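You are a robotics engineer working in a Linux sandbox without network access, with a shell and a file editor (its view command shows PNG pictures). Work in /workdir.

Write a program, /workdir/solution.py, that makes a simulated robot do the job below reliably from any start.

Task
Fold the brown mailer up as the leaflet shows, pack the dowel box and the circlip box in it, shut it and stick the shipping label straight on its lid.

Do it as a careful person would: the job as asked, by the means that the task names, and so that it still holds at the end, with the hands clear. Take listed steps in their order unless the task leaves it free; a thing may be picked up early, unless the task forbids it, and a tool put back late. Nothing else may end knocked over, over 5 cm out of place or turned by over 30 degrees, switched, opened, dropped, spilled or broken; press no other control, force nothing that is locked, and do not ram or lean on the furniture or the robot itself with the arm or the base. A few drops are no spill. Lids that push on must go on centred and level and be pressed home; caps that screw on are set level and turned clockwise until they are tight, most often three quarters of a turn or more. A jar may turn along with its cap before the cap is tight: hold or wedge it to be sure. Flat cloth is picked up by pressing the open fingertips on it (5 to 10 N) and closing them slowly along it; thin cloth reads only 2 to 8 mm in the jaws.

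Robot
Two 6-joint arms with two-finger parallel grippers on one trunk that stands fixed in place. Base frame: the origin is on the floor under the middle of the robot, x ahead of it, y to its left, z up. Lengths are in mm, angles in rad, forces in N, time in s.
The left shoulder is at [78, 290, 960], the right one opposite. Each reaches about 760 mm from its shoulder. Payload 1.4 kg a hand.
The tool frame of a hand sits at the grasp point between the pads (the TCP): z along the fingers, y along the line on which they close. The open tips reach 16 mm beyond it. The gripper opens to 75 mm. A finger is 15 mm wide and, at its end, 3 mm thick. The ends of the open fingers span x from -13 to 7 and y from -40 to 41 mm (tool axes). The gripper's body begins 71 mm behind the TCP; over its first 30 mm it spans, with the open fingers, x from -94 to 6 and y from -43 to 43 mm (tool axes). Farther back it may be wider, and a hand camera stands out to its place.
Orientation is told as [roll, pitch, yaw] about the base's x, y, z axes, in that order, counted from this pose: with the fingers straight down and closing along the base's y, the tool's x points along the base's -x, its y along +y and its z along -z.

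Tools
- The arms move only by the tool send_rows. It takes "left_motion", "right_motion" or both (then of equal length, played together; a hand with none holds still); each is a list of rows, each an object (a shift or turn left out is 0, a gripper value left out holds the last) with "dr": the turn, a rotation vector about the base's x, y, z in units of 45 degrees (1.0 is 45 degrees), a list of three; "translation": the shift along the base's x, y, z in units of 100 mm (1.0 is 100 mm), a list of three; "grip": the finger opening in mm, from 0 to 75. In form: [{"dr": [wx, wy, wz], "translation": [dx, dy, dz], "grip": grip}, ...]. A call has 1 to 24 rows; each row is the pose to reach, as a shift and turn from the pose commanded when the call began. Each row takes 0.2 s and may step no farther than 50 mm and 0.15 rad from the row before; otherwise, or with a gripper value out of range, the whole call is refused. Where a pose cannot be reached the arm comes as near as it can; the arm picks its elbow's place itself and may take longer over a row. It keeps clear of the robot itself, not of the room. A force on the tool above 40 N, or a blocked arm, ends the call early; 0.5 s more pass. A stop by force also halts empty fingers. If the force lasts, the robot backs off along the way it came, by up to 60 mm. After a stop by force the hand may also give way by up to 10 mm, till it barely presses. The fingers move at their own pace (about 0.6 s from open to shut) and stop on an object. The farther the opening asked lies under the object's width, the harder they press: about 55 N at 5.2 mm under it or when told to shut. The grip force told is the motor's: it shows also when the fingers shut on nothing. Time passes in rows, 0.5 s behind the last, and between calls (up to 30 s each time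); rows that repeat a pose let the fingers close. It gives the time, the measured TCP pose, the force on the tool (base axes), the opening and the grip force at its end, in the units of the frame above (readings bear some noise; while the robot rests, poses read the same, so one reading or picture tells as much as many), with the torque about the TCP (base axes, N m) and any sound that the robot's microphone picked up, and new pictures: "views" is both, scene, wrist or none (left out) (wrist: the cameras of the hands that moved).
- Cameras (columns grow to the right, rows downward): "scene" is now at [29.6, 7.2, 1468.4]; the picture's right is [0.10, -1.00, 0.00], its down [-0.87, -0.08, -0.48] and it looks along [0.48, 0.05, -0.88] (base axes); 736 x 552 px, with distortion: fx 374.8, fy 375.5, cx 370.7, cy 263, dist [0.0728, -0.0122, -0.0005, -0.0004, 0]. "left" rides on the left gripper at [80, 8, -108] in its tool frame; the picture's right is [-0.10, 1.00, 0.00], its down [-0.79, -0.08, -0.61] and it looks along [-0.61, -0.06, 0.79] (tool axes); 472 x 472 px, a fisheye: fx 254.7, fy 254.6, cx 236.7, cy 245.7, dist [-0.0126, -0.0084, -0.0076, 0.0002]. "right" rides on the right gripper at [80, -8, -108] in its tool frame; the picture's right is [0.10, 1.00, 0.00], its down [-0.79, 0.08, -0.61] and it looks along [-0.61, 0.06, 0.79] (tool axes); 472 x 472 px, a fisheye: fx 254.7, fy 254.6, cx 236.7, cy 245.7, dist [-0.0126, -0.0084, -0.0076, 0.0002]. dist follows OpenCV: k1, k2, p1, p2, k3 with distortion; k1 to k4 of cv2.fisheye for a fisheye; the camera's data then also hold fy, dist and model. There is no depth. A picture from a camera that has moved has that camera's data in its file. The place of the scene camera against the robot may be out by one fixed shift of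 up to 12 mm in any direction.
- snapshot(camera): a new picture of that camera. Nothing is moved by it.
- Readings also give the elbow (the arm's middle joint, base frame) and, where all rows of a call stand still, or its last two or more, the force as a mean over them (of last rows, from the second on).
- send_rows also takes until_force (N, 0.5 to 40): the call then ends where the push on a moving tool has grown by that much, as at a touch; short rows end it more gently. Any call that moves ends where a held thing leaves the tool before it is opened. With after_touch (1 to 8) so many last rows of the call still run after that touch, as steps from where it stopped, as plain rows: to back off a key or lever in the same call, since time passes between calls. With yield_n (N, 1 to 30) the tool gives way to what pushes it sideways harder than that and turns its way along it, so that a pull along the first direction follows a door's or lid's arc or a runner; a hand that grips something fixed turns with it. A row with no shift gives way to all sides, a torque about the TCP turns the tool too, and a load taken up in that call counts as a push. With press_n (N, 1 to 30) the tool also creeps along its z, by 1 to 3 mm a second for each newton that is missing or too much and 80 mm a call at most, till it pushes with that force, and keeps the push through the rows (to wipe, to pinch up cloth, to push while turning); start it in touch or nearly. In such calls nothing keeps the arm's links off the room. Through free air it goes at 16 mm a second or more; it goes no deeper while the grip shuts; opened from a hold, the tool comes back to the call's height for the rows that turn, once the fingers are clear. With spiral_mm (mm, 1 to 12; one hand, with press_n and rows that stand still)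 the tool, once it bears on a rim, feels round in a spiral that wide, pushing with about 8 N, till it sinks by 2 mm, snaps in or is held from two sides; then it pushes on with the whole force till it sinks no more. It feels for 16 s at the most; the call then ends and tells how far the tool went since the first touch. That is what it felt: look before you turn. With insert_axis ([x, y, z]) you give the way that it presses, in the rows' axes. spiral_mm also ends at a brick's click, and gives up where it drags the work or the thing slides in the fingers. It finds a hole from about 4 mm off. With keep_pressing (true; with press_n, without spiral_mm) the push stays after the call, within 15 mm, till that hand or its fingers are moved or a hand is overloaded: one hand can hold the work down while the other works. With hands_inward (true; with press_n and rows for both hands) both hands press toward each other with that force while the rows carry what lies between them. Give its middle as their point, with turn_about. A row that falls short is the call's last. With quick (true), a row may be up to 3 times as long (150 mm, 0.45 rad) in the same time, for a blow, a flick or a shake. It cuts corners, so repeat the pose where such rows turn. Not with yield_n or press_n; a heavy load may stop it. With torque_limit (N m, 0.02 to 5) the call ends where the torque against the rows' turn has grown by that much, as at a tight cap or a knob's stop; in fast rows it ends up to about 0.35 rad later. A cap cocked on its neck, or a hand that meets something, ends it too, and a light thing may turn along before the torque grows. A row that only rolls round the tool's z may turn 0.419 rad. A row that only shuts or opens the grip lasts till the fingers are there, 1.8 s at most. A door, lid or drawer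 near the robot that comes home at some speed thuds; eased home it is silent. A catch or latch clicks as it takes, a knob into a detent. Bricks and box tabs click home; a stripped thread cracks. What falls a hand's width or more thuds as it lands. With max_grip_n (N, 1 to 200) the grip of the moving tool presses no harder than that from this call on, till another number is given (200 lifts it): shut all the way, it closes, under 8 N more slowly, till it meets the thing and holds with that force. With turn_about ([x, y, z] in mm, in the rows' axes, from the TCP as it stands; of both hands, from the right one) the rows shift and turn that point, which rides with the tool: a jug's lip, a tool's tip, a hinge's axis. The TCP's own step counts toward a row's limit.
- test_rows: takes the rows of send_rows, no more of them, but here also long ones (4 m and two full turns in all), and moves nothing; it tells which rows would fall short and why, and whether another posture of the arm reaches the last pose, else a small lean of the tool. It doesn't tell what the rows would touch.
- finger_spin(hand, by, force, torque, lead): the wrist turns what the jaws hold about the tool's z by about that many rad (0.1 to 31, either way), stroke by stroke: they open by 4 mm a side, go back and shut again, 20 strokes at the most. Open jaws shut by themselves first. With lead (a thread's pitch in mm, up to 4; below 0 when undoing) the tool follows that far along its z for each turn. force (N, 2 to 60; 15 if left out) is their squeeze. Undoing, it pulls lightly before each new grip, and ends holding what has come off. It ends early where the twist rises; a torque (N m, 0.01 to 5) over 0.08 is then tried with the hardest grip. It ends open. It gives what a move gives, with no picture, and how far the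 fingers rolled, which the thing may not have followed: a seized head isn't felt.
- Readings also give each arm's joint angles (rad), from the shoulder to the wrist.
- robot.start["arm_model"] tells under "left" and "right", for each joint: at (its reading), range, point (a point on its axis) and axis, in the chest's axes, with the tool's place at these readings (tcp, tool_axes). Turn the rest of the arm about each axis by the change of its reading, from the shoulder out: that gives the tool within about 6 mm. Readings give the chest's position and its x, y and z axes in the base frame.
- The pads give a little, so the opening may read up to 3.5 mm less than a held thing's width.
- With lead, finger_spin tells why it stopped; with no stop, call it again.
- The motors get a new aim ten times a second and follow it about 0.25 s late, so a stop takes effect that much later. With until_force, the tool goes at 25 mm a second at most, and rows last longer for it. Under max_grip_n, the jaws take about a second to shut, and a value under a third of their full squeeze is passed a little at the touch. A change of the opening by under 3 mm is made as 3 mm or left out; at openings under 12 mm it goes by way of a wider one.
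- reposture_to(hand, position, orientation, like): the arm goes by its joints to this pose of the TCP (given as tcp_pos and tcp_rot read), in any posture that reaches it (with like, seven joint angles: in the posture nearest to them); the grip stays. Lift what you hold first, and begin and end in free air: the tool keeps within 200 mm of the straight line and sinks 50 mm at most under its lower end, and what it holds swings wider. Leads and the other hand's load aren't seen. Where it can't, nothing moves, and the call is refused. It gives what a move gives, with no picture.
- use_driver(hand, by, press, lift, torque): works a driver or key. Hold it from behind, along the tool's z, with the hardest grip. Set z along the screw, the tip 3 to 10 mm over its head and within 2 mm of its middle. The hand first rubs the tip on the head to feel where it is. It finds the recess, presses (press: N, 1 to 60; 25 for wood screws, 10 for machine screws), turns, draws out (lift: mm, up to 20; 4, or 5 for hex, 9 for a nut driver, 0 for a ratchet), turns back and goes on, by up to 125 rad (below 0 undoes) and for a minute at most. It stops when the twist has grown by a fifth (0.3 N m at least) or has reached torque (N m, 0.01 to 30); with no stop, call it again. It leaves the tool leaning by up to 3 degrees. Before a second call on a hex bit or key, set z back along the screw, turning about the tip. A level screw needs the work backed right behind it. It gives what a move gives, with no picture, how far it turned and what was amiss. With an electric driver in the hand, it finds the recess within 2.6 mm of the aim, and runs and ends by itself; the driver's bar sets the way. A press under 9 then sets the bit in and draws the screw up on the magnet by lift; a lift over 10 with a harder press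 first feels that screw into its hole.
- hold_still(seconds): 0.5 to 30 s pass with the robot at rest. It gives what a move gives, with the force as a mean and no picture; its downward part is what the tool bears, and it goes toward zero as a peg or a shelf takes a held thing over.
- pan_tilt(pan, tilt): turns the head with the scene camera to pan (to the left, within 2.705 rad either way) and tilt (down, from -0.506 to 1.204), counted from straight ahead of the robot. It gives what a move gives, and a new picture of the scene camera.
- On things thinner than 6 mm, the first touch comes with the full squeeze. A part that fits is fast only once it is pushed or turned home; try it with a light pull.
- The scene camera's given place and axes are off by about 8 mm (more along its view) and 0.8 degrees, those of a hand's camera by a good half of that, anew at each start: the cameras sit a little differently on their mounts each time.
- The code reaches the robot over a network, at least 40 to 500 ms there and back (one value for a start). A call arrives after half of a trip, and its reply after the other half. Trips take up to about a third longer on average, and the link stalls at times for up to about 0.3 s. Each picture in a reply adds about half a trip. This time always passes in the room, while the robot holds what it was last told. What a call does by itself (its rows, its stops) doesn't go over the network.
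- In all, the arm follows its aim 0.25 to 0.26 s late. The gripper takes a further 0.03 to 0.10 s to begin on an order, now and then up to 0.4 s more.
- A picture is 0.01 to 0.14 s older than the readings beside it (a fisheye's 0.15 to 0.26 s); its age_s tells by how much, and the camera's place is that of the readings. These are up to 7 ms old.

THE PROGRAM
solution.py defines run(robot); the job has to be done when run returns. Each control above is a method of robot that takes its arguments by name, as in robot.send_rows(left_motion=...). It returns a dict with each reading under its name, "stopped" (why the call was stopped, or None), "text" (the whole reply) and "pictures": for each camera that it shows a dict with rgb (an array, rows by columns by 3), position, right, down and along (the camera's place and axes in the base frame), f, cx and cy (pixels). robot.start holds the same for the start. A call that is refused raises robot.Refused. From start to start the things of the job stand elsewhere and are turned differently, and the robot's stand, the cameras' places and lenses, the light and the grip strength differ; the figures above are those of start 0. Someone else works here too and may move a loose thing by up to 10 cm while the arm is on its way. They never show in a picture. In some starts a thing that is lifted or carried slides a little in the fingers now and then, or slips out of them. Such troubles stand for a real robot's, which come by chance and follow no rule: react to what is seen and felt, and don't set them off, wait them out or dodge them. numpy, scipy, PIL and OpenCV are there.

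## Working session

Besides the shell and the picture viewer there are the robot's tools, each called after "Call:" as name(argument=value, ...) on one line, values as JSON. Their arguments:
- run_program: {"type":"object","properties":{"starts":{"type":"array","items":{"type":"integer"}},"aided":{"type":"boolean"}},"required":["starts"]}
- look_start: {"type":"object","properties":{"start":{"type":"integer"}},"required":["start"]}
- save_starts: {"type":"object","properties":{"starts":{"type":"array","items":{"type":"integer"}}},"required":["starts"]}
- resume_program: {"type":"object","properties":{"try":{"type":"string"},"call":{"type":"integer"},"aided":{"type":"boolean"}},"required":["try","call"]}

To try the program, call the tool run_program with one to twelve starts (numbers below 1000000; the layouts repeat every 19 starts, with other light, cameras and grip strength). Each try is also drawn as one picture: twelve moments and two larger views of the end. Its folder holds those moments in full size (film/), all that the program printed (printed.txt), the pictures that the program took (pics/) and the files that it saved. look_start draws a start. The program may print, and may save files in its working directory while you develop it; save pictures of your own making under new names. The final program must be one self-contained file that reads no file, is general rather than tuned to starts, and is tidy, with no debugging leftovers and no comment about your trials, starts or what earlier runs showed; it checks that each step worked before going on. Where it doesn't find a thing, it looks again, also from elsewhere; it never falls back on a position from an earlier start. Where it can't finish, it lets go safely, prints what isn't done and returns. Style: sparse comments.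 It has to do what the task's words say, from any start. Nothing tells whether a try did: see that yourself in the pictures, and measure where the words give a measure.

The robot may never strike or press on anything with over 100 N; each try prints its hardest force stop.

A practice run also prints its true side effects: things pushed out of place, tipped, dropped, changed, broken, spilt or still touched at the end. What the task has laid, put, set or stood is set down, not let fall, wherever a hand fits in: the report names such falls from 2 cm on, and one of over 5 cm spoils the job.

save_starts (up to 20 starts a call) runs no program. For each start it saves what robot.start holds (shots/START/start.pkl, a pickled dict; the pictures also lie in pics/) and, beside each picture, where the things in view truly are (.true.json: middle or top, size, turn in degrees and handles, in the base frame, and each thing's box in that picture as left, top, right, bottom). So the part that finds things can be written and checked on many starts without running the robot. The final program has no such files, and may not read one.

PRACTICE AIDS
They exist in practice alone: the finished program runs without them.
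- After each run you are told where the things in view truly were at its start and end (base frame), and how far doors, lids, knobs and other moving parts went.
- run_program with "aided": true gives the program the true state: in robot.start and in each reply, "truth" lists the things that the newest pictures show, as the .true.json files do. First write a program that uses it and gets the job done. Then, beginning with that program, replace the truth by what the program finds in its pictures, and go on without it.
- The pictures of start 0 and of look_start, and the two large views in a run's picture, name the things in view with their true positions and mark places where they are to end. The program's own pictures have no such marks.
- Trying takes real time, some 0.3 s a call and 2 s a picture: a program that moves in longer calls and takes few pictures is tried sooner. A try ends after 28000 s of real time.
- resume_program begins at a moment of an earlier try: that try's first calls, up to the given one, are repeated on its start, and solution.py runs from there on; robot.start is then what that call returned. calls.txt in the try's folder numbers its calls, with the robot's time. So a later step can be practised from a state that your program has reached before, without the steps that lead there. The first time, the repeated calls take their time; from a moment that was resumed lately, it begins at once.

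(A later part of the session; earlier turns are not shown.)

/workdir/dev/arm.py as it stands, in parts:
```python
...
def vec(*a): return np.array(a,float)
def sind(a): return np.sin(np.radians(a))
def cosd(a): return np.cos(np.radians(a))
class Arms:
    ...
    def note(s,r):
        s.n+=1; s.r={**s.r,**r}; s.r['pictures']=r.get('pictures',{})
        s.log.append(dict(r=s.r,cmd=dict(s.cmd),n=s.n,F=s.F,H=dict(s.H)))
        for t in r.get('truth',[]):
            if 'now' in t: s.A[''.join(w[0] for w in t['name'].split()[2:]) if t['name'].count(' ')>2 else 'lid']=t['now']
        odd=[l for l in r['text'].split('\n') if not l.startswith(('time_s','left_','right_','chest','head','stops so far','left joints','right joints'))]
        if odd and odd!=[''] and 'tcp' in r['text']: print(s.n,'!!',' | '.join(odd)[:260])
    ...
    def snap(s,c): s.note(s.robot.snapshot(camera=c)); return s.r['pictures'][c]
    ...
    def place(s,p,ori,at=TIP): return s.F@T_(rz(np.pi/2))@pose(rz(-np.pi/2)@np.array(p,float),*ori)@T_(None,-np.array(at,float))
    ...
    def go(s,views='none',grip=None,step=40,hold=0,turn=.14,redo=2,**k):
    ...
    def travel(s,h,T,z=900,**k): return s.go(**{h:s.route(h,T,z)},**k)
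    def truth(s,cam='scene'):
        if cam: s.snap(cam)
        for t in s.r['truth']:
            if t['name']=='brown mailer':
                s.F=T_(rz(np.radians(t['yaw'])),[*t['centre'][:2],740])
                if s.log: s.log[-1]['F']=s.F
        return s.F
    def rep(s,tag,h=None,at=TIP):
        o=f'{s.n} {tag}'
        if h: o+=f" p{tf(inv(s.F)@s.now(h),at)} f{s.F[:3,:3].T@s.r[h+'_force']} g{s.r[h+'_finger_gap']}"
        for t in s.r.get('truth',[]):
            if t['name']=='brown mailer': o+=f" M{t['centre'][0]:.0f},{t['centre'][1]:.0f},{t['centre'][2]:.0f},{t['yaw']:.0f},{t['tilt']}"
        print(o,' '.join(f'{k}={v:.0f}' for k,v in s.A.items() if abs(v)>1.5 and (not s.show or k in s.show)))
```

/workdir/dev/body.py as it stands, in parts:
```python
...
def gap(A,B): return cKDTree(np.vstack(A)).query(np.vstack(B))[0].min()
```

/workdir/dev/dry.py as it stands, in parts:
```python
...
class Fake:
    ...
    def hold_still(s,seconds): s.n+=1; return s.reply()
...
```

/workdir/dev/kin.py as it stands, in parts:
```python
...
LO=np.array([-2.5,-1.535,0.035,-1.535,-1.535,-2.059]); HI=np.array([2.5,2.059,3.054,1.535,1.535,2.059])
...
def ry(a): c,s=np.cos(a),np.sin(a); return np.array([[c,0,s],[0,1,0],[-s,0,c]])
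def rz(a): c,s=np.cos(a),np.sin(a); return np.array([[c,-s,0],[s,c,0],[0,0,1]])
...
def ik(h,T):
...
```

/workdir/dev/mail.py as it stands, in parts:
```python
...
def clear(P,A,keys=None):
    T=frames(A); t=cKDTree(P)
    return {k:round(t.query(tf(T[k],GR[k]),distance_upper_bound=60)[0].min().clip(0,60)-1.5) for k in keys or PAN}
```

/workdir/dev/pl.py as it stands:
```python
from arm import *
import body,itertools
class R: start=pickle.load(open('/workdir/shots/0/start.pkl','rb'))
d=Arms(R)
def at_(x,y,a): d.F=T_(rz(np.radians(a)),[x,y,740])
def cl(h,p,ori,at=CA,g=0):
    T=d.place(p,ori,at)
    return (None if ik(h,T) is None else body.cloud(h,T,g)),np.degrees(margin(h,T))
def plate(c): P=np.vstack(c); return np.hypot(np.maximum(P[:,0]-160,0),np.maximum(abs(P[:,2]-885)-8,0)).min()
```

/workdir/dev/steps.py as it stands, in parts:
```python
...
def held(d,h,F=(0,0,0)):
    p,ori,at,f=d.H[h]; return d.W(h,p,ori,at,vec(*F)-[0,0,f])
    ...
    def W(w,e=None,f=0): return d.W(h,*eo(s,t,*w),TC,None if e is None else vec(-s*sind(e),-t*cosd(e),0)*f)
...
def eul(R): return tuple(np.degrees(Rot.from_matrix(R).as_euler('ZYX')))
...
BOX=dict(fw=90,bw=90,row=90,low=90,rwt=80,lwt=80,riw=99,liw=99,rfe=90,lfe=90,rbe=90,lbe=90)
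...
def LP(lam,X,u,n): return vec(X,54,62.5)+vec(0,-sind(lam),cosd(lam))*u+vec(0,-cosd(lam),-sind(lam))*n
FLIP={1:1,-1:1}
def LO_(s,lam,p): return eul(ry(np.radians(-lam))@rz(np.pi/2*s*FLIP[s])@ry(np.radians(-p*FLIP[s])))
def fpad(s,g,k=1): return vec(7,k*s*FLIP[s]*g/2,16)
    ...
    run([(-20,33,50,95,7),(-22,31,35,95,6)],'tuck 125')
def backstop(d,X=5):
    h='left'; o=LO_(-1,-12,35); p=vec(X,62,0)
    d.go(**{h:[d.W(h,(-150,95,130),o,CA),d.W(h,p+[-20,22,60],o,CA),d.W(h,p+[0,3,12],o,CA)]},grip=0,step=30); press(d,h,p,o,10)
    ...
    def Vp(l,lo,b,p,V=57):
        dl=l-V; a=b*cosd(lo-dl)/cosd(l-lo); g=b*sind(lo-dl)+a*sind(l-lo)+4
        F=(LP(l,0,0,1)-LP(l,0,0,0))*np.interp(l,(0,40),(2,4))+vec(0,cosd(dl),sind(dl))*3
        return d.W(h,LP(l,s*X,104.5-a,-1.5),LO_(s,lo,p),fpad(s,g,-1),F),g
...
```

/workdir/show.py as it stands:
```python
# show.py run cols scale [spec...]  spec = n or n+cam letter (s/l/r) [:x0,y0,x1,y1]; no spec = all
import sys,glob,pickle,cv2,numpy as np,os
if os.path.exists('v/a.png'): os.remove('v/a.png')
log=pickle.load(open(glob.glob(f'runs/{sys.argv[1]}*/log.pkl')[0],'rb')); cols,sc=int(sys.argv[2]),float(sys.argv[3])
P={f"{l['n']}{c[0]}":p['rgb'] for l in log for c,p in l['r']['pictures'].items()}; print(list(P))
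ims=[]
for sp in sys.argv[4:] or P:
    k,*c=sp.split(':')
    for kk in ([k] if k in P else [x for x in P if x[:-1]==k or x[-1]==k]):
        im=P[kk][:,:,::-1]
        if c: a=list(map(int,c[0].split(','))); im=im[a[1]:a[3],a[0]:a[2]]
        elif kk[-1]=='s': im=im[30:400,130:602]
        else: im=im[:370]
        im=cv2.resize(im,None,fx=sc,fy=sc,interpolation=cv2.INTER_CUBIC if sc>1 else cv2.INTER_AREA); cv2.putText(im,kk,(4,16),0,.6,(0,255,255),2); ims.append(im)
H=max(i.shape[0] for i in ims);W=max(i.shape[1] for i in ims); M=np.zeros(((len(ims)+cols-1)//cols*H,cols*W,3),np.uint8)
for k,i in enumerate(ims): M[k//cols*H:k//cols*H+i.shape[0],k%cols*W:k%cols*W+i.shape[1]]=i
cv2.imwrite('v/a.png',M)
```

```bash
cd /workdir
cat > /tmp/t.py <<'E'
import sys,warnings; sys.path.insert(0,'/workdir/dev'); warnings.simplefilter('ignore')
from pl import *
from steps import *
import mail
FLIP[-1]=-1
def m(h,p,o,at=CA):
    T=d.place(p,o,at); q=ik(h,T)
    if q is None: return '  --'
    v=np.r_[np.minimum(q-LO,HI-q),q[2]-.35]; return f'{np.degrees(v.min()):3.0f}{"abcdefr"[v.argmin()]}'
for M in ((385,0,-90),(385,0,-100),(385,40,-100),(385,40,-110),(340,30,-100)):
  at_(*M); print(M)
  h='left'; s=-1
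  for p in (40,50,60):
    print(p,'grab',m(h,LP(-22,s*62,58,0),LO_(s,0,p)),m(h,LP(-22,s*165,105,0),LO_(s,0,p)),'wing',*[m(h,LP(0,s*X,65,n),LO_(s,0,p)) for X,n in((158,-50),(116,-48),(78,12),(50,0))],'close',*[m(h,LP(l,s*50,70,0),LO_(s,l,p)) for l in(20,35,50,66)],m(h,LP(66,s*120,90,0),LO_(s,66,p)),end=' ')
    c,_=cl(h,LP(66,s*50,72,1.5),LO_(s,66,p),CA,6); P=tf(inv(d.F),np.vstack(c)); print('pl',round(plate(c)),'z',P[:,2].min().round(),mail.clear(P,{**BOX,'lid':66,'tf':116},['lwt','fw','tf']))
E
python /tmp/t.py
```

```text
(385, 0, -90)
40 grab  13f  29d wing  30f  23f  15f  10f close  10f  11f  13f  -5d  -9d pl 3 z 51.0 {'lwt': 15, 'fw': 19, 'tf': -1}
50 grab  14f  30d wing  34f  26f  16f  10f close  10f  12f  15f  -5d  -4d pl 29 z 42.0 {'lwt': 12, 'fw': 18, 'tf': 2}
60 grab  13f  29e wing  28e  28f  16f   9f close  10f  12f  15f  -2d   3d pl 58 z 33.0 {'lwt': 10, 'fw': 19, 'tf': 7}
(385, 0, -100)
40 grab  25f  11d wing  16d  23d  27f  22f close  22f  22f  23f   6d  12d pl 42 z 51.0 {'lwt': 15, 'fw': 19, 'tf': -1}
50 grab  27f   9d wing  13d  23d  30f  25f close  24f  25f  25f  10d  21d pl 70 z 42.0 {'lwt': 12, 'fw': 18, 'tf': 2}
60 grab  28e   3d wing   7d  20d  28e  26f close  26f  27f  27f  14d  17e pl 86 z 33.0 {'lwt': 10, 'fw': 19, 'tf': 7}
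(385, 40, -100)
40 grab  31f   6d wing  11d  19d  34f  29f close  29f  29f  29c   8d  20c pl 46 z 51.0 {'lwt': 15, 'fw': 19, 'tf': -1}
50 grab  34d   1d wing   5d  16d  34d  33f close  33f  33f  33f  14d  21e pl 70 z 42.0 {'lwt': 12, 'fw': 18, 'tf': 2}
60 grab  28e  -8d wing  -4d  10d  29e  28e close  27e  25e  24e  21d  12e pl 86 z 33.0 {'lwt': 10, 'fw': 19, 'tf': 7}
(385, 40, -110)
40 grab  18d   -- wing   --   --  20d  22d close  42f  42e  39e  25d  24e pl 79 z 51.0 {'lwt': 15, 'fw': 19, 'tf': -1}
50 grab  14d   -- wing   --   --  16d  20d close  35e  32e  28e  24e  16e pl 95 z 42.0 {'lwt': 12, 'fw': 18, 'tf': 2}
60 grab   7d   -- wing   --   --   9d  14d close  26e  22e  18e  14e  10e pl 116 z 33.0 {'lwt': 10, 'fw': 19, 'tf': 7}
(340, 30, -100)
40 grab  28f  17d wing  22d  29d  31f  26f close  26f  26f  18c  -6d   9d pl 1 z 51.0 {'lwt': 15, 'fw': 19, 'tf': -1}
50 grab  32f  13d wing  18d  27d  36f  29f close  29f  29f  24c   1d  18c pl 25 z 42.0 {'lwt': 12, 'fw': 18, 'tf': 2}
60 grab  28e   7d wing  12d  23d  29e  28e close  27e  26e  26e   8d  13e pl 41 z 33.0 {'lwt': 10, 'fw': 19, 'tf': 7}
```

```bash
cd /workdir; python - <<'E'
s=open('dev/steps.py').read()
a=s.index("def backstop")
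s=s[:a]+'''def Vp(d,l,lo,b,p,ft=5,V=58,X=15,s=1):
    dl=l-V; a=b*cosd(lo-dl)/cosd(l-lo); g=b*sind(lo-dl)+a*sind(l-lo)+4
    F=(LP(l,0,0,1)-LP(l,0,0,0))*np.interp(l,(0,60),(2,3.5))*ft/5+vec(0,cosd(dl),sind(dl))*ft
    return d.W('right',LP(l,s*X,104.5-a,-1.5),LO_(s,lo,p),fpad(s,g,-1),F),g
def lid40(d,L=42):
    h='left'; R=[];H=[]
    for l in np.linspace(0,L,5)[1:]:
        R.append(Vp(d,l,l*.3,36-l*.06,42-l*.15,5-l*.05)); o=LO_(-1,l,50); c=LP(l,-30,0,0)
        at=tf(inv(inv(d.F)@d.place(LP(l,-51,66,1.5),o,CA)),c); H.append(d.W(h,c,o,at,(0,-1,-10)))
    d.go(right=[r[0] for r in R],left=H,grip=[r[1] for r in R],step=8,hold=1); d.rep('lid 40','right',fpad(1,R[-1][1],-1))
    d.H.pop(h); W=lambda X,u,n=0:d.W(h,LP(L,-X,u,n),LO_(-1,L,50),CA)
    d.go(left=[W(51,66,1.5)],step=10); d.go(left=[W(51,66,3),W(70,70,6),W(125,85,0),W(165,85,-30)],grip=[12,20,24,24],step=20); d.rep('free',h,CA)
def backstop(d,X=5):
    h='left'; o=LO_(-1,-16,30); p=vec(X,59,42)
    d.go(left=[d.W(h,(-190,40,150),(y,0,r),CA) for y,r in((60,-25),(0,-20),(-50,-5))]+[d.W(h,(-130,100,90),o,CA),d.W(h,p+[-20,36,15],o,CA),d.W(h,p+[0,26,0],o,CA)],grip=0); d.rep('behind',h,CA)
    d.H[h]=(p,o,CA,0)
def shut(d):
    h='right'; s=1; X=15
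    for L in([(44,14,33,35)],[(52,21,32,33),(58,26,30,32)],[(65,32,29,30),(73,38,27,30)]):
        L=[Vp(d,*l) for l in L]
        d.go(right=[l[0] for l in L],left=[held(d,'left',(0,-3,0))]*len(L),grip=[l[1] for l in L],step=7,hold=1); d.rep('V',h,fpad(s,L[-1][1],-1))
    R=lambda l,lo,g,f:d.W(h,LP(l,s*X*.5,80,-1.5),LO_(s,lo,30),fpad(s,g,-1),(0,0,-f))
    d.go(right=[R(76,25,44,3),R(82,5,44,4),R(90,-10,20,6)],left=[held(d,'left',(0,0,0))]*3,grip=[44,44,20],step=6,hold=1); d.rep('down',h,fpad(s,20,-1))
    d.go(**{h:[R(90,-10,20,14)]},step=8,hold=2); d.rep('pressed',h,fpad(s,20,-1))
    d.go(**{h:[R(90,-10,20,0),R(70,-10,20,0)]},step=10,hold=1); d.rep('lifted',h,fpad(s,20,-1))
'''
open('dev/steps.py','w').write(s)
E
cat > solution.py <<'E'
import sys; sys.path.insert(0,'/workdir/dev')
from steps import *
@wrap
def run(d):
    d.truth(None); d.show='lid tf rlw llw'.split(); FLIP[-1]=-1
    lid40(d); FLIP[-1]=1; backstop(d); d.snap('scene'); shut(d); d.note(d.robot.hold_still(seconds=3)); d.snap('scene'); d.rep('end')
E
V=1 python dev/dry.py 079 175 | cut -c1-70
```

```text
restored 0.0 175 /workdir/runs/079_start0/cmd.pkl
176 lid 40 p[ 15.    7.9 116.1] f[0. 0. 0.] g36.5897614304466 M388,-6,
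178 free p[-165.    19.5  145.7] f[0. 0. 0.] g24.0 M388,-6,741,-92,0 
LIMIT left [497. 122. 847.] [-14.  69.  29.  92. -34. -70.]
real 1Traceback (most recent call last):
  File "/workdir/dev/dry.py", line 48, in <module>
    runpy.run_path('/workdir/solution.py')['run'](f); print('dry ok',f.n,'calls',round(f.t),'s')
    ~~~~~~~~~~~~~~~~~~~~~~~~~~~~~~~~~~~~~~~~~~~~~^^^
  File "/workdir/dev/steps.py", line 29, in run
    try: body(d)
         ~~~~^^^
  File "/workdir/solution.py", line 6, in run
    lid40(d); FLIP[-1]=1; backstop(d); d.snap('scene'); shut(d); d.note(d.robot.hold_still(seconds=3)); d.snap('scene'); d.rep('end')
                          ~~~~~~~~^^^
  File "/workdir/dev/steps.py", line 269, in backstop
    d.go(left=[d.W(h,(-190,40,150),(y,0,r),CA) for y,r in((60,-25),(0,-20),(-50,-5))]+[d.W(h,(-130,100,90),o,CA),d.W(h,p+[-20,36,15],o,CA),d.W(h,p+[0,26,0],o,CA)],grip=0); d.rep('behind',h,CA)
                                                                                                                 ~~~^^^^^^^^^^^^^^^^^^^^^^
  File "/workdir/dev/arm.py", line 52, in W
    return s.aim(h,s.place(p,ori,at),None if F is None else s.F[:3,:3]@np.array(F,float),np.array(at,float))
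           ~~~~~^^^^^^^^^^^^^^^^^^^^^^^^^^^^^^^^^^^^^^^^^^^^^^^^^^^^^^^^^^^^^^^^^^^^^^^^^^^^^^^^^^^^^^^^^^^^
  File "/workdir/dev/arm.py", line 39, in aim
    assert q is not None,('unreach',h,T[:3,3])
           ^^^^^^^^^^^^^
AssertionError: ('unreach', 'left', array([488.3,   7.4, 813.7]))
```

```bash
cd /workdir; cat > /tmp/t.py <<'E'
import sys,warnings; sys.path.insert(0,'/workdir/dev'); warnings.simplefilter('ignore')
from pl import *
from steps import *
import mail
def m(h,p,o,at=CA):
    T=d.place(p,o,at); q=ik(h,T)
    if q is None: return '  --'
    v=np.r_[np.minimum(q-LO,HI-q),q[2]-.35]; return f'{np.degrees(v.min()):3.0f}{"abcdefr"[v.argmin()]}'
for M in ((395,-5,-92),(385,30,-100),(360,30,-100)):
  at_(*M); print(M)
  R=[cl('right',LP(l,15,76,-1.5),LO_(1,lo,p),fpad(1,34,-1),34)[0] for l,lo,p in((42,13,35),(72,38,30),(90,-10,30))]
  for yaw,pit,lean,X in ((-90,-30,-16,5),(-90,-40,-8,5),(-90,-40,-16,-10),(-110,-40,-5,-5),(-110,-45,0,-5),(-120,-45,0,-5),(70,45,0,-5),(70,50,-8,-5)):
    o=eul(ry(np.radians(-lean))@rz(np.radians(yaw))@ry(np.radians(pit))); p=vec(X,59,42); c,_=cl('left',p,o)
    if c is None: print(yaw,pit,lean,'--'); continue
    P=tf(inv(d.F),np.vstack(c)); print(yaw,pit,lean,m('left',p,o),m('left',p+[-30,22,0],o),m('left',p+[-130,22,20],o),'z',P[:,2].min().round(),mail.clear(P,{**BOX,'lid':42},['bw','lid','low']),[round(body.gap(c,r)) for r in R])
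E
python /tmp/t.py
```

```text
(395, -5, -92)
-90 -30 -16  19d   9r  12d z 40.0 {'bw': 0, 'lid': 1, 'low': 51} [30, 71, 11]
-90 -40 -8  49d  43d  33d z 41.0 {'bw': -1, 'lid': -1, 'low': 39} [21, 63, 3]
-90 -40 -16  34d  26d  16d z 40.0 {'bw': 0, 'lid': 1, 'low': 47} [42, 78, 19]
-110 -40 -5  27d  19d  11d z 41.0 {'bw': -1, 'lid': -1, 'low': 44} [18, 65, 0]
-110 -45 0  35f  29f  12f z 41.0 {'bw': -1, 'lid': -1, 'low': 38} [16, 60, 1]
-120 -45 0  19d  10d  -0f z 41.0 {'bw': -1, 'lid': -1, 'low': 37} [18, 61, 1]
70 45 0  33f  26d  13d z 17.0 {'bw': 0, 'lid': 0, 'low': 0} [48, 86, 16]
70 50 -8  21d   6d -11d z -1.0 {'bw': 0, 'lid': 3, 'low': 0} [73, 86, 40]
(385, 30, -100)
-90 -30 -16  16d   6d  -0d z 40.0 {'bw': 0, 'lid': 1, 'low': 51} [30, 67, 7]
-90 -40 -8  40d  33d  19d z 41.0 {'bw': -1, 'lid': -1, 'low': 39} [21, 63, 3]
-90 -40 -16  24d  14d  -1d z 40.0 {'bw': 0, 'lid': 1, 'low': 47} [42, 78, 19]
-110 -40 -5  17d   7d  -5d z 41.0 {'bw': -1, 'lid': -1, 'low': 44} [18, 65, 0]
-110 -45 0  20f  14f  -1f z 41.0 {'bw': -1, 'lid': -1, 'low': 38} [16, 60, 1]
-120 -45 0   7f  -4d -17d z 41.0 {'bw': -1, 'lid': -1, 'low': 37} [18, 61, 1]
70 45 0  21d   8d   -- z 17.0 {'bw': 0, 'lid': 0, 'low': 0} [48, 86, 16]
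70 50 -8  -0d   --   -- z -1.0 {'bw': 0, 'lid': 3, 'low': 0} [73, 86, 40]
(360, 30, -100)
-90 -30 -16  24d  17d  10d z 40.0 {'bw': 0, 'lid': 1, 'low': 51} [30, 71, 10]
-90 -40 -8  46d  39d  25d z 41.0 {'bw': -1, 'lid': -1, 'low': 39} [21, 63, 3]
-90 -40 -16  31d  23d   8d z 40.0 {'bw': 0, 'lid': 1, 'low': 47} [42, 78, 19]
-110 -40 -5  24f  16d   3f z 41.0 {'bw': -1, 'lid': -1, 'low': 44} [18, 65, 0]
-110 -45 0  22f  16f  -1f z 41.0 {'bw': -1, 'lid': -1, 'low': 38} [16, 60, 1]
-120 -45 0   9f   3f -11f z 41.0 {'bw': -1, 'lid': -1, 'low': 37} [18, 61, 1]
70 45 0  29d  19d   1d z 17.0 {'bw': 0, 'lid': 0, 'low': 0} [48, 86, 16]
70 50 -8  12d  -3d   -- z -1.0 {'bw': 0, 'lid': 3, 'low': 0} [73, 86, 40]
```

```bash
cd /workdir; python - <<'E'
s=open('dev/steps.py').read()
s=s.replace("h='left'; o=LO_(-1,-16,30); p=vec(X,59,42)","h='left'; o=LO_(-1,-12,42); p=vec(0,59,42)").replace("d.W(h,(-130,100,90),o,CA),d.W(h,p+[-20,36,15],o,CA),d.W(h,p+[0,26,0],o,CA)","d.W(h,(-120,85,90),o,CA),d.W(h,p+[-30,26,15],o,CA),d.W(h,p+[0,20,0],o,CA)")
a=s.index("    R=lambda l,lo,g,f:d.W(h,LP(l,s*X*.5,80")
s=s[:a]+'''    R=lambda l,lo,g,f,u=80:d.W(h,LP(l,s*X*.5,u,-1.5),LO_(s,lo,30),fpad(s,g,-1),(0,0,-f))
    d.go(right=[R(76,30,44,3),R(82,18,50,4)],left=[held(d,'left',(0,0,0))]*2,grip=[44,50],step=6,hold=1); d.rep('down',h,fpad(s,50,-1))
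    p,o,at,f=d.H.pop('left'); d.go(left=[d.W('left',p+[-20,20,10],o,at),d.W('left',(-190,70,110),o,at)],right=[R(75,18,50,0),R(55,10,50,0)],step=25); d.rep('let go')
    d.go(right=[R(60,0,0,0,85)],grip=0,hold=2); d.go(right=[R(88,0,0,0,85),R(90,0,0,6,85)],step=6,hold=1); d.rep('pressed',h,CA)
    d.go(right=[R(90,0,0,14,85)],step=8,hold=2); d.rep('pressed',h,CA)
    d.go(right=[R(90,0,0,0,85),R(60,0,0,0,85)],step=10,hold=1); d.rep('lifted',h,CA)
'''
open('dev/steps.py','w').write(s)
E
python dev/dry.py 079 175 | cut -c1-70
```

```text
restored 0.0 175 /workdir/runs/079_start0/cmd.pkl
real 8
dry ok 192 calls 29 s
```

Call:
resume_program(try="079_start0", call=175, aided=true)

```text
start 0: the program ran to its end; ended at 465 s after 17 calls; force stops 0; side effects: none; picture: runs/080_start0/film.png
truly, at the start (base frame, mm): brown mailer middle [323.0, 43.0, 741.0], turned -91.0 degrees; dowel box middle [564.0, -256.0, 748.0], turned -102.0 degrees; brown mailer inside top [327.0, 42.0, 743.0], turned -91.0 degrees; circlip box middle [464.0, -216.0, 749.0], turned -3.0 degrees; shipping label middle [511.0, 326.0, 815.0], turned -60.0 degrees; brown mailer left outer wall middle [325.0, 162.0, 741.0], turned to -0.0 degrees (shut 90.0, open 0.0); brown mailer left wall top middle [326.0, 195.0, 741.0], turned to 0.0 degrees (shut 90.0, open 0.0); brown mailer left front ear middle [242.0, 153.0, 741.0], turned to -0.0 degrees (shut 90.0, open 0.0); brown mailer left inner wall middle [326.0, 229.0, 741.0], turned to 0.0 degrees (shut 90.0, open 0.0); brown mailer left back ear middle [408.0, 150.0, 741.0], turned to 0.0 degrees (shut 90.0, open 0.0); brown mailer front wall middle [239.0, 44.0, 741.0], turned to 0.0 degrees (shut 90.0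, open 0.0); brown mailer back wall middle [408.0, 41.0, 741.0], turned to -0.0 degrees (shut 90.0, open 0.0); brown mailer left lid wing middle [493.0, 139.0, 741.0], turned to 0.0 degrees (shut 90.0, open 0.0); brown mailer lid middle [491.0, 40.0, 741.0], turned to -0.0 degrees (shut 90.0, open 0.0); brown mailer right front ear middle [238.0, -65.0, 741.0], turned to -0.0 degrees (shut 90.0, open 0.0); brown mailer right outer wall middle [321.0, -76.0, 741.0], turned to -0.0 degrees (shut 90.0, open 0.0)
truly, at the end (base frame, mm): brown mailer middle [388.0, -11.0, 741.0], turned -86.0 degrees; dowel box middle [564.0, -256.0, 748.0], turned -102.0 degrees; brown mailer inside top [392.0, -10.0, 743.0], turned -86.0 degrees; circlip box middle [464.0, -216.0, 749.0], turned -3.0 degrees; shipping label middle [511.0, 326.0, 815.0], turned -60.0 degrees; brown mailer lid middle [388.0, -11.0, 800.0], turned to 91.4 degrees (shut 90.0, open 0.0); brown mailer tuck flap middle [337.0, -15.0, 771.0], turned to 88.2 degrees (shut 90.0, open 0.0); brown mailer front wall middle [334.0, -15.0, 772.0], turned to 89.2 degrees (shut 90.0, open 0.0); brown mailer right wall top middle [395.0, -96.0, 803.0], turned to 80.0 degrees (shut 90.0, open 0.0); brown mailer right lid wing middle [395.0, -82.0, 778.0], turned to 103.2 degrees (shut 90.0, open 0.0); brown mailer left wall top middle [381.0, 74.0, 803.0], turned to 80.0 degrees (shut 90.0, open 0.0); brown mailer back wall middle [441.0, -7.0, 772.0], turned to 91.2 degrees (shut 90.0, open 0.0); brown mailer right inner wall middle [394.0, -92.0, 774.0], turned to 99.3 degrees (shut 90.0, open 0.0); brown mailer left lid wing middle [383.0, 61.0, 778.0], turned to 103.2 degrees (shut 90.0, open 0.0); brown mailer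 right outer wall middle [395.0, -99.0, 772.0], turned to 89.6 degrees (shut 90.0, open 0.0); brown mailer left inner wall middle [382.0, 70.0, 774.0], turned to 99.2 degrees (shut 90.0, open 0.0)
truly, parts that move: brown mailer left outer wall turns from 90 (shut) to 0 (open) degrees: -0 at the start, -0 to 89.6 on the way, 89.6 at the end; brown mailer left wall top turns from 90 (shut) to 0 (open) degrees: 0 at the start, 0 to 80 on the way, 80 at the end; brown mailer left front ear turns from 90 (shut) to 0 (open) degrees: -0 at the start, -0 to 89.5 on the way, 89.5 at the end; brown mailer left inner wall turns from 90 (shut) to 0 (open) degrees: 0 at the start, 0 to 99.2 on the way, 99.2 at the end; brown mailer left back ear turns from 90 (shut) to 0 (open) degrees: 0 at the start, 0 to 0 on the way, 0 at the end; brown mailer front wall turns from 90 (shut) to 0 (open) degrees: 0 at the start, 0 to 89.9 on the way, 89.2 at the end; brown mailer back wall turns from 90 (shut) to 0 (open) degrees: -0 at the start, -0 to 91.3 on the way, 91.2 at the end; brown mailer left lid wing turns from 90 (shut) to 0 (open) degrees: 0 at the start, 0 to 172 on the way, 103.2 at the end
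restored 0.0 175 /workdir/runs/079_start0/cmd.pkl
176 lid 40 p[ 16.4   8.8 117.8] f[ 1.7 -2.6  2.3] g34.8 M400,-14,742,-85,0 llw=172 tf=115 lid=42 rlw=103
178 free p[-164.6   16.5  142. ] f[ 1.3 -0.3  0. ] g24.2 M402,-12,741,-85,0 llw=103 tf=114 lid=42 rlw=103
180 behind p[ 0.1 76.6 46.8] f[-0.6 -2.7  1.2] g0.0 M403,-11,741,-85,0 llw=103 tf=113 lid=42 rlw=103
182 V p[ 14.9  10.5 116.6] f[-0.3 -1.7  2.8] g34.8 M404,-11,741,-85,0 llw=103 tf=114 lid=44 rlw=103
183 V p[ 16.2  -0.6 104.3] f[ 0.4 -1.2  3.3] g32.4 M404,-11,741,-85,0 llw=103 tf=115 lid=57 rlw=103
184 V p[16.4 -8.3 91.9] f[ 1.  -2.1  2.5] g32.2 M404,-11,741,-85,0 llw=103 tf=115 lid=68 rlw=103
185 down p[ 12.6 -27.1  70.4] f[-0.1 -0.6  2. ] g50.2 M389,-9,741,-86,0 llw=103 tf=96 lid=83 rlw=103
186 let go M389,-9,741,-86,0 llw=103 tf=96 lid=84 rlw=103
188 pressed p[  9.3 -31.4  60. ] f[ 0.3 -1.5  5. ] g0.0 M388,-11,741,-86,0 llw=103 tf=88 lid=91 rlw=103
189 pressed p[ 11.5 -30.9  58.8] f[ 1.1  0.1 13.1] g0.0 M388,-11,741,-86,0 llw=103 tf=88 lid=91 rlw=103
190 lifted p[  7.8 -20.6 102. ] f[-0.1 -1.  -0.1] g0.0 M388,-11,741,-86,0 llw=103 tf=88 lid=91 rlw=103
192 end M388,-11,741,-86,0 llw=103 tf=88 lid=91 rlw=103
real 79
```

```bash
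cd /workdir; python show.py 080 2 2.2 s:270,110,520,360
```

```text
['181s', '192s']
```

View /workdir/v/a.png

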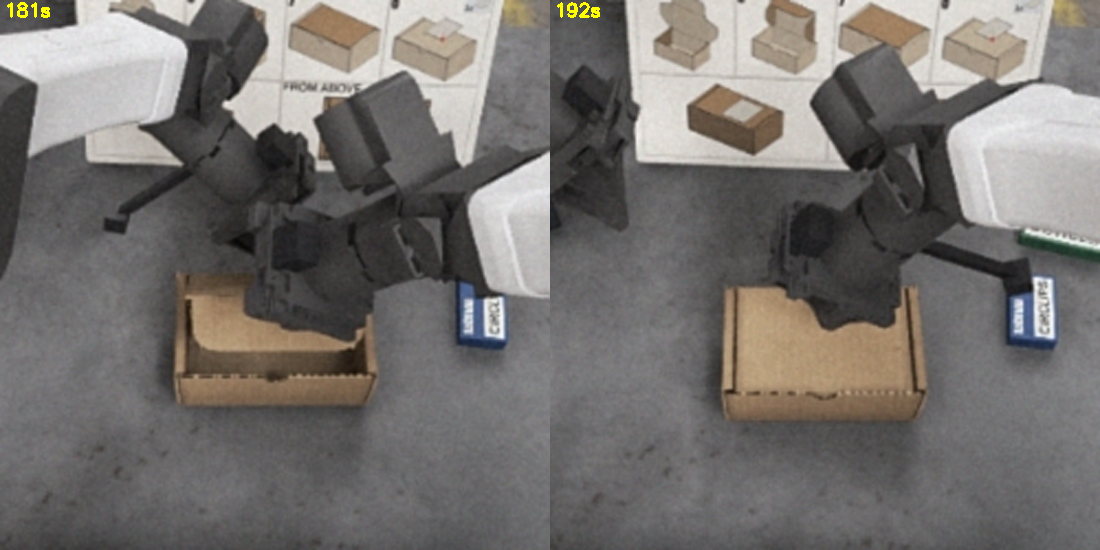

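```bash
cd /workdir; cat > solution.py <<'E'
import sys; sys.path.insert(0,'/workdir/dev')
from steps import *
@wrap
def run(d):
    d.truth(None); d.go(right=[d.W('right',(200,0,170),(70,-20,0),CA)])
    d.F=T_(rz(np.radians(-60)),[511,326,815])
    d.go(left=[d.cmd['left']@T_(None,[0,0,-60])])
    d.travel('left',d.W('left',(0,-45,45),(0,-20,0),CA),z=930,grip=75); d.snap('left')
    d.go(left=[d.W('left',(0,-80,15),(0,-40,0),CA)]); d.snap('left')
    d.go(left=[d.W('left',(0,-70,70),(0,-20,0),CA),d.W('left',(10,-30,30),(85,-35,0),CA)]); d.snap('left'); d.snap('scene')
    print([t for t in d.r['truth'] if 'label' in t['name'] or 'feed' in t['name']])
E
python dev/dry.py 080 192 | cut -c1-170
```

```text
restored 0.0 191 /workdir/runs/080_start0/cmd.pkl
DRY limit 194 1 left [  2.  48.  57.  89. -43. -86.]
DRY limit 195 0 left [  2.  48.  53.  93. -43. -86.]
DRY limit 195 1 left [  2.  47.  55.  91. -40. -79.]
DRY limit 195 2 left [  2.  46.  56.  89. -37. -72.]
LIMIT left [491. 299. 862.] [ -6.  56.  52.  94.  28. 132.]
DRY limit 199 12 left [ -6.  51.  59.  87.  29. 123.]
DRY limit 199 13 left [ -6.  56.  52.  94.  28. 132.]
[]
real 3
dry ok 201 calls 11 s
```

Call:
resume_program(try="080_start0", call=192, aided=true)

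```text
start 0: the program ran to its end; ended at 478 s after 9 calls; force stops 0; side effects: none; picture: runs/081_start0/film.png
truly, at the start (base frame, mm): brown mailer middle [323.0, 43.0, 741.0], turned -91.0 degrees; dowel box middle [564.0, -256.0, 748.0], turned -102.0 degrees; brown mailer inside top [327.0, 42.0, 743.0], turned -91.0 degrees; circlip box middle [464.0, -216.0, 749.0], turned -3.0 degrees; shipping label middle [511.0, 326.0, 815.0], turned -60.0 degrees; brown mailer left outer wall middle [325.0, 162.0, 741.0], turned to -0.0 degrees (shut 90.0, open 0.0); brown mailer left wall top middle [326.0, 195.0, 741.0], turned to 0.0 degrees (shut 90.0, open 0.0); brown mailer left front ear middle [242.0, 153.0, 741.0], turned to -0.0 degrees (shut 90.0, open 0.0); brown mailer left inner wall middle [326.0, 229.0, 741.0], turned to 0.0 degrees (shut 90.0, open 0.0); brown mailer left back ear middle [408.0, 150.0, 741.0], turned to 0.0 degrees (shut 90.0, open 0.0); brown mailer front wall middle [239.0, 44.0, 741.0], turned to 0.0 degrees (shut 90.0, open 0.0); brown mailer back wall middle [408.0, 41.0, 741.0], turned to -0.0 degrees (shut 90.0, open 0.0); brown mailer left lid wing middle [493.0, 139.0, 741.0], turned to 0.0 degrees (shut 90.0, open 0.0); brown mailer lid middle [491.0, 40.0, 741.0], turned to -0.0 degrees (shut 90.0, open 0.0); brown mailer right front ear middle [238.0, -65.0, 741.0], turned to -0.0 degrees (shut 90.0, open 0.0); brown mailer right outer wall middle [321.0, -76.0, 741.0], turned to -0.0 degrees (shut 90.0, open 0.0)
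truly, at the end (base frame, mm): dowel box middle [564.0, -256.0, 748.0], turned -102.0 degrees; circlip box middle [464.0, -216.0, 749.0], turned -3.0 degrees; shipping label middle [511.0, 326.0, 815.0], turned -60.0 degrees; label feeder middle [549.0, 348.0, 777.0], turned -60.0 degrees; brown mailer right wall top middle [395.0, -96.0, 803.0], turned to 80.0 degrees (shut 90.0, open 0.0); brown mailer right outer wall middle [395.0, -99.0, 772.0], turned to 89.6 degrees (shut 90.0, open 0.0); brown mailer right inner wall middle [394.0, -92.0, 774.0], turned to 99.3 degrees (shut 90.0, open 0.0); brown mailer lid middle [388.0, -11.0, 800.0], turned to 91.4 degrees (shut 90.0, open 0.0); brown mailer front wall middle [334.0, -15.0, 772.0], turned to 89.2 degrees (shut 90.0, open 0.0); brown mailer back wall middle [441.0, -7.0, 772.0], turned to 91.2 degrees (shut 90.0, open 0.0); brown mailer left wall top middle [381.0, 74.0, 803.0], turned to 80.0 degrees (shut 90.0, open 0.0); brown mailer left outer wall middle [381.0, 77.0, 772.0], turned to 89.6 degrees (shut 90.0, open 0.0); brown mailer left inner wall middle [382.0, 70.0, 774.0], turned to 99.2 degrees (shut 90.0, open 0.0); lead boot middle [551.0, 545.0, 749.0], turned -90.0 degrees; ignition lead middle [400.0, 539.0, 745.0]; lead boot middle [551.0, 600.0, 749.0], turned -90.0 degrees
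truly, parts that move: brown mailer left outer wall turns from 90 (shut) to 0 (open) degrees: -0 at the start, -0 to 89.6 on the way, 89.6 at the end; brown mailer left wall top turns from 90 (shut) to 0 (open) degrees: 0 at the start, 0 to 80 on the way, 80 at the end; brown mailer left front ear turns from 90 (shut) to 0 (open) degrees: -0 at the start, -0 to 89.5 on the way, 89.5 at the end; brown mailer left inner wall turns from 90 (shut) to 0 (open) degrees: 0 at the start, 0 to 99.2 on the way, 99.2 at the end; brown mailer left back ear turns from 90 (shut) to 0 (open) degrees: 0 at the start, 0 to 0 on the way, 0 at the end; brown mailer front wall turns from 90 (shut) to 0 (open) degrees: 0 at the start, 0 to 89.9 on the way, 89.2 at the end; brown mailer back wall turns from 90 (shut) to 0 (open) degrees: -0 at the start, -0 to 91.3 on the way, 91.2 at the end; brown mailer left lid wing turns from 90 (shut) to 0 (open) degrees: 0 at the start, 0 to 172 on the way, 103.2 at the end
restored 0.0006000000000000449 191 /workdir/runs/080_start0/cmd.pkl
194 !! left hand out of reach, approached as far as the arm can: row 1 (row 1: joint 4 at its end (1 is at the shoulder); short by 19.0 mm and 0.0 rad)
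LIMIT left [491. 299. 862.] [ -6.  56.  52.  94.  28. 132.]
198 !! left hand out of reach, approached as far as the arm can: row 13 (row 13: joint 6 at its end (1 is at the shoulder); short by 3.0 mm and 0.07 rad)
[{'name': 'shipping label', 'centre': [511.0, 326.0, 815.0], 'size': [60.0, 80.0, 0.0], 'yaw': -60.0, 'tilt': 0, 'foot_top_z': [815.0, 816.0]}, {'name': 'label feeder', 'centre': [549.0, 348.0, 777.0], 'size': [120.0, 118.0, 75.0], 'yaw': -60.0, 'tilt': 0, 'foot_top_z': [740.0, 815.0]}]
real 20
```

```bash
cd /workdir; python show.py 081 2 1.5 196l:0,0,472,400 197l:0,0,472,400 199l:0,0,472,400 200s:100,60,572,460 2>&1; python show.py 081 2 1.4 l:0,0,472,400 s:60,30,532,430
```

```text
['195l', '197l', '199l', '200s']
['195l', '197l', '199l', '200s']
```

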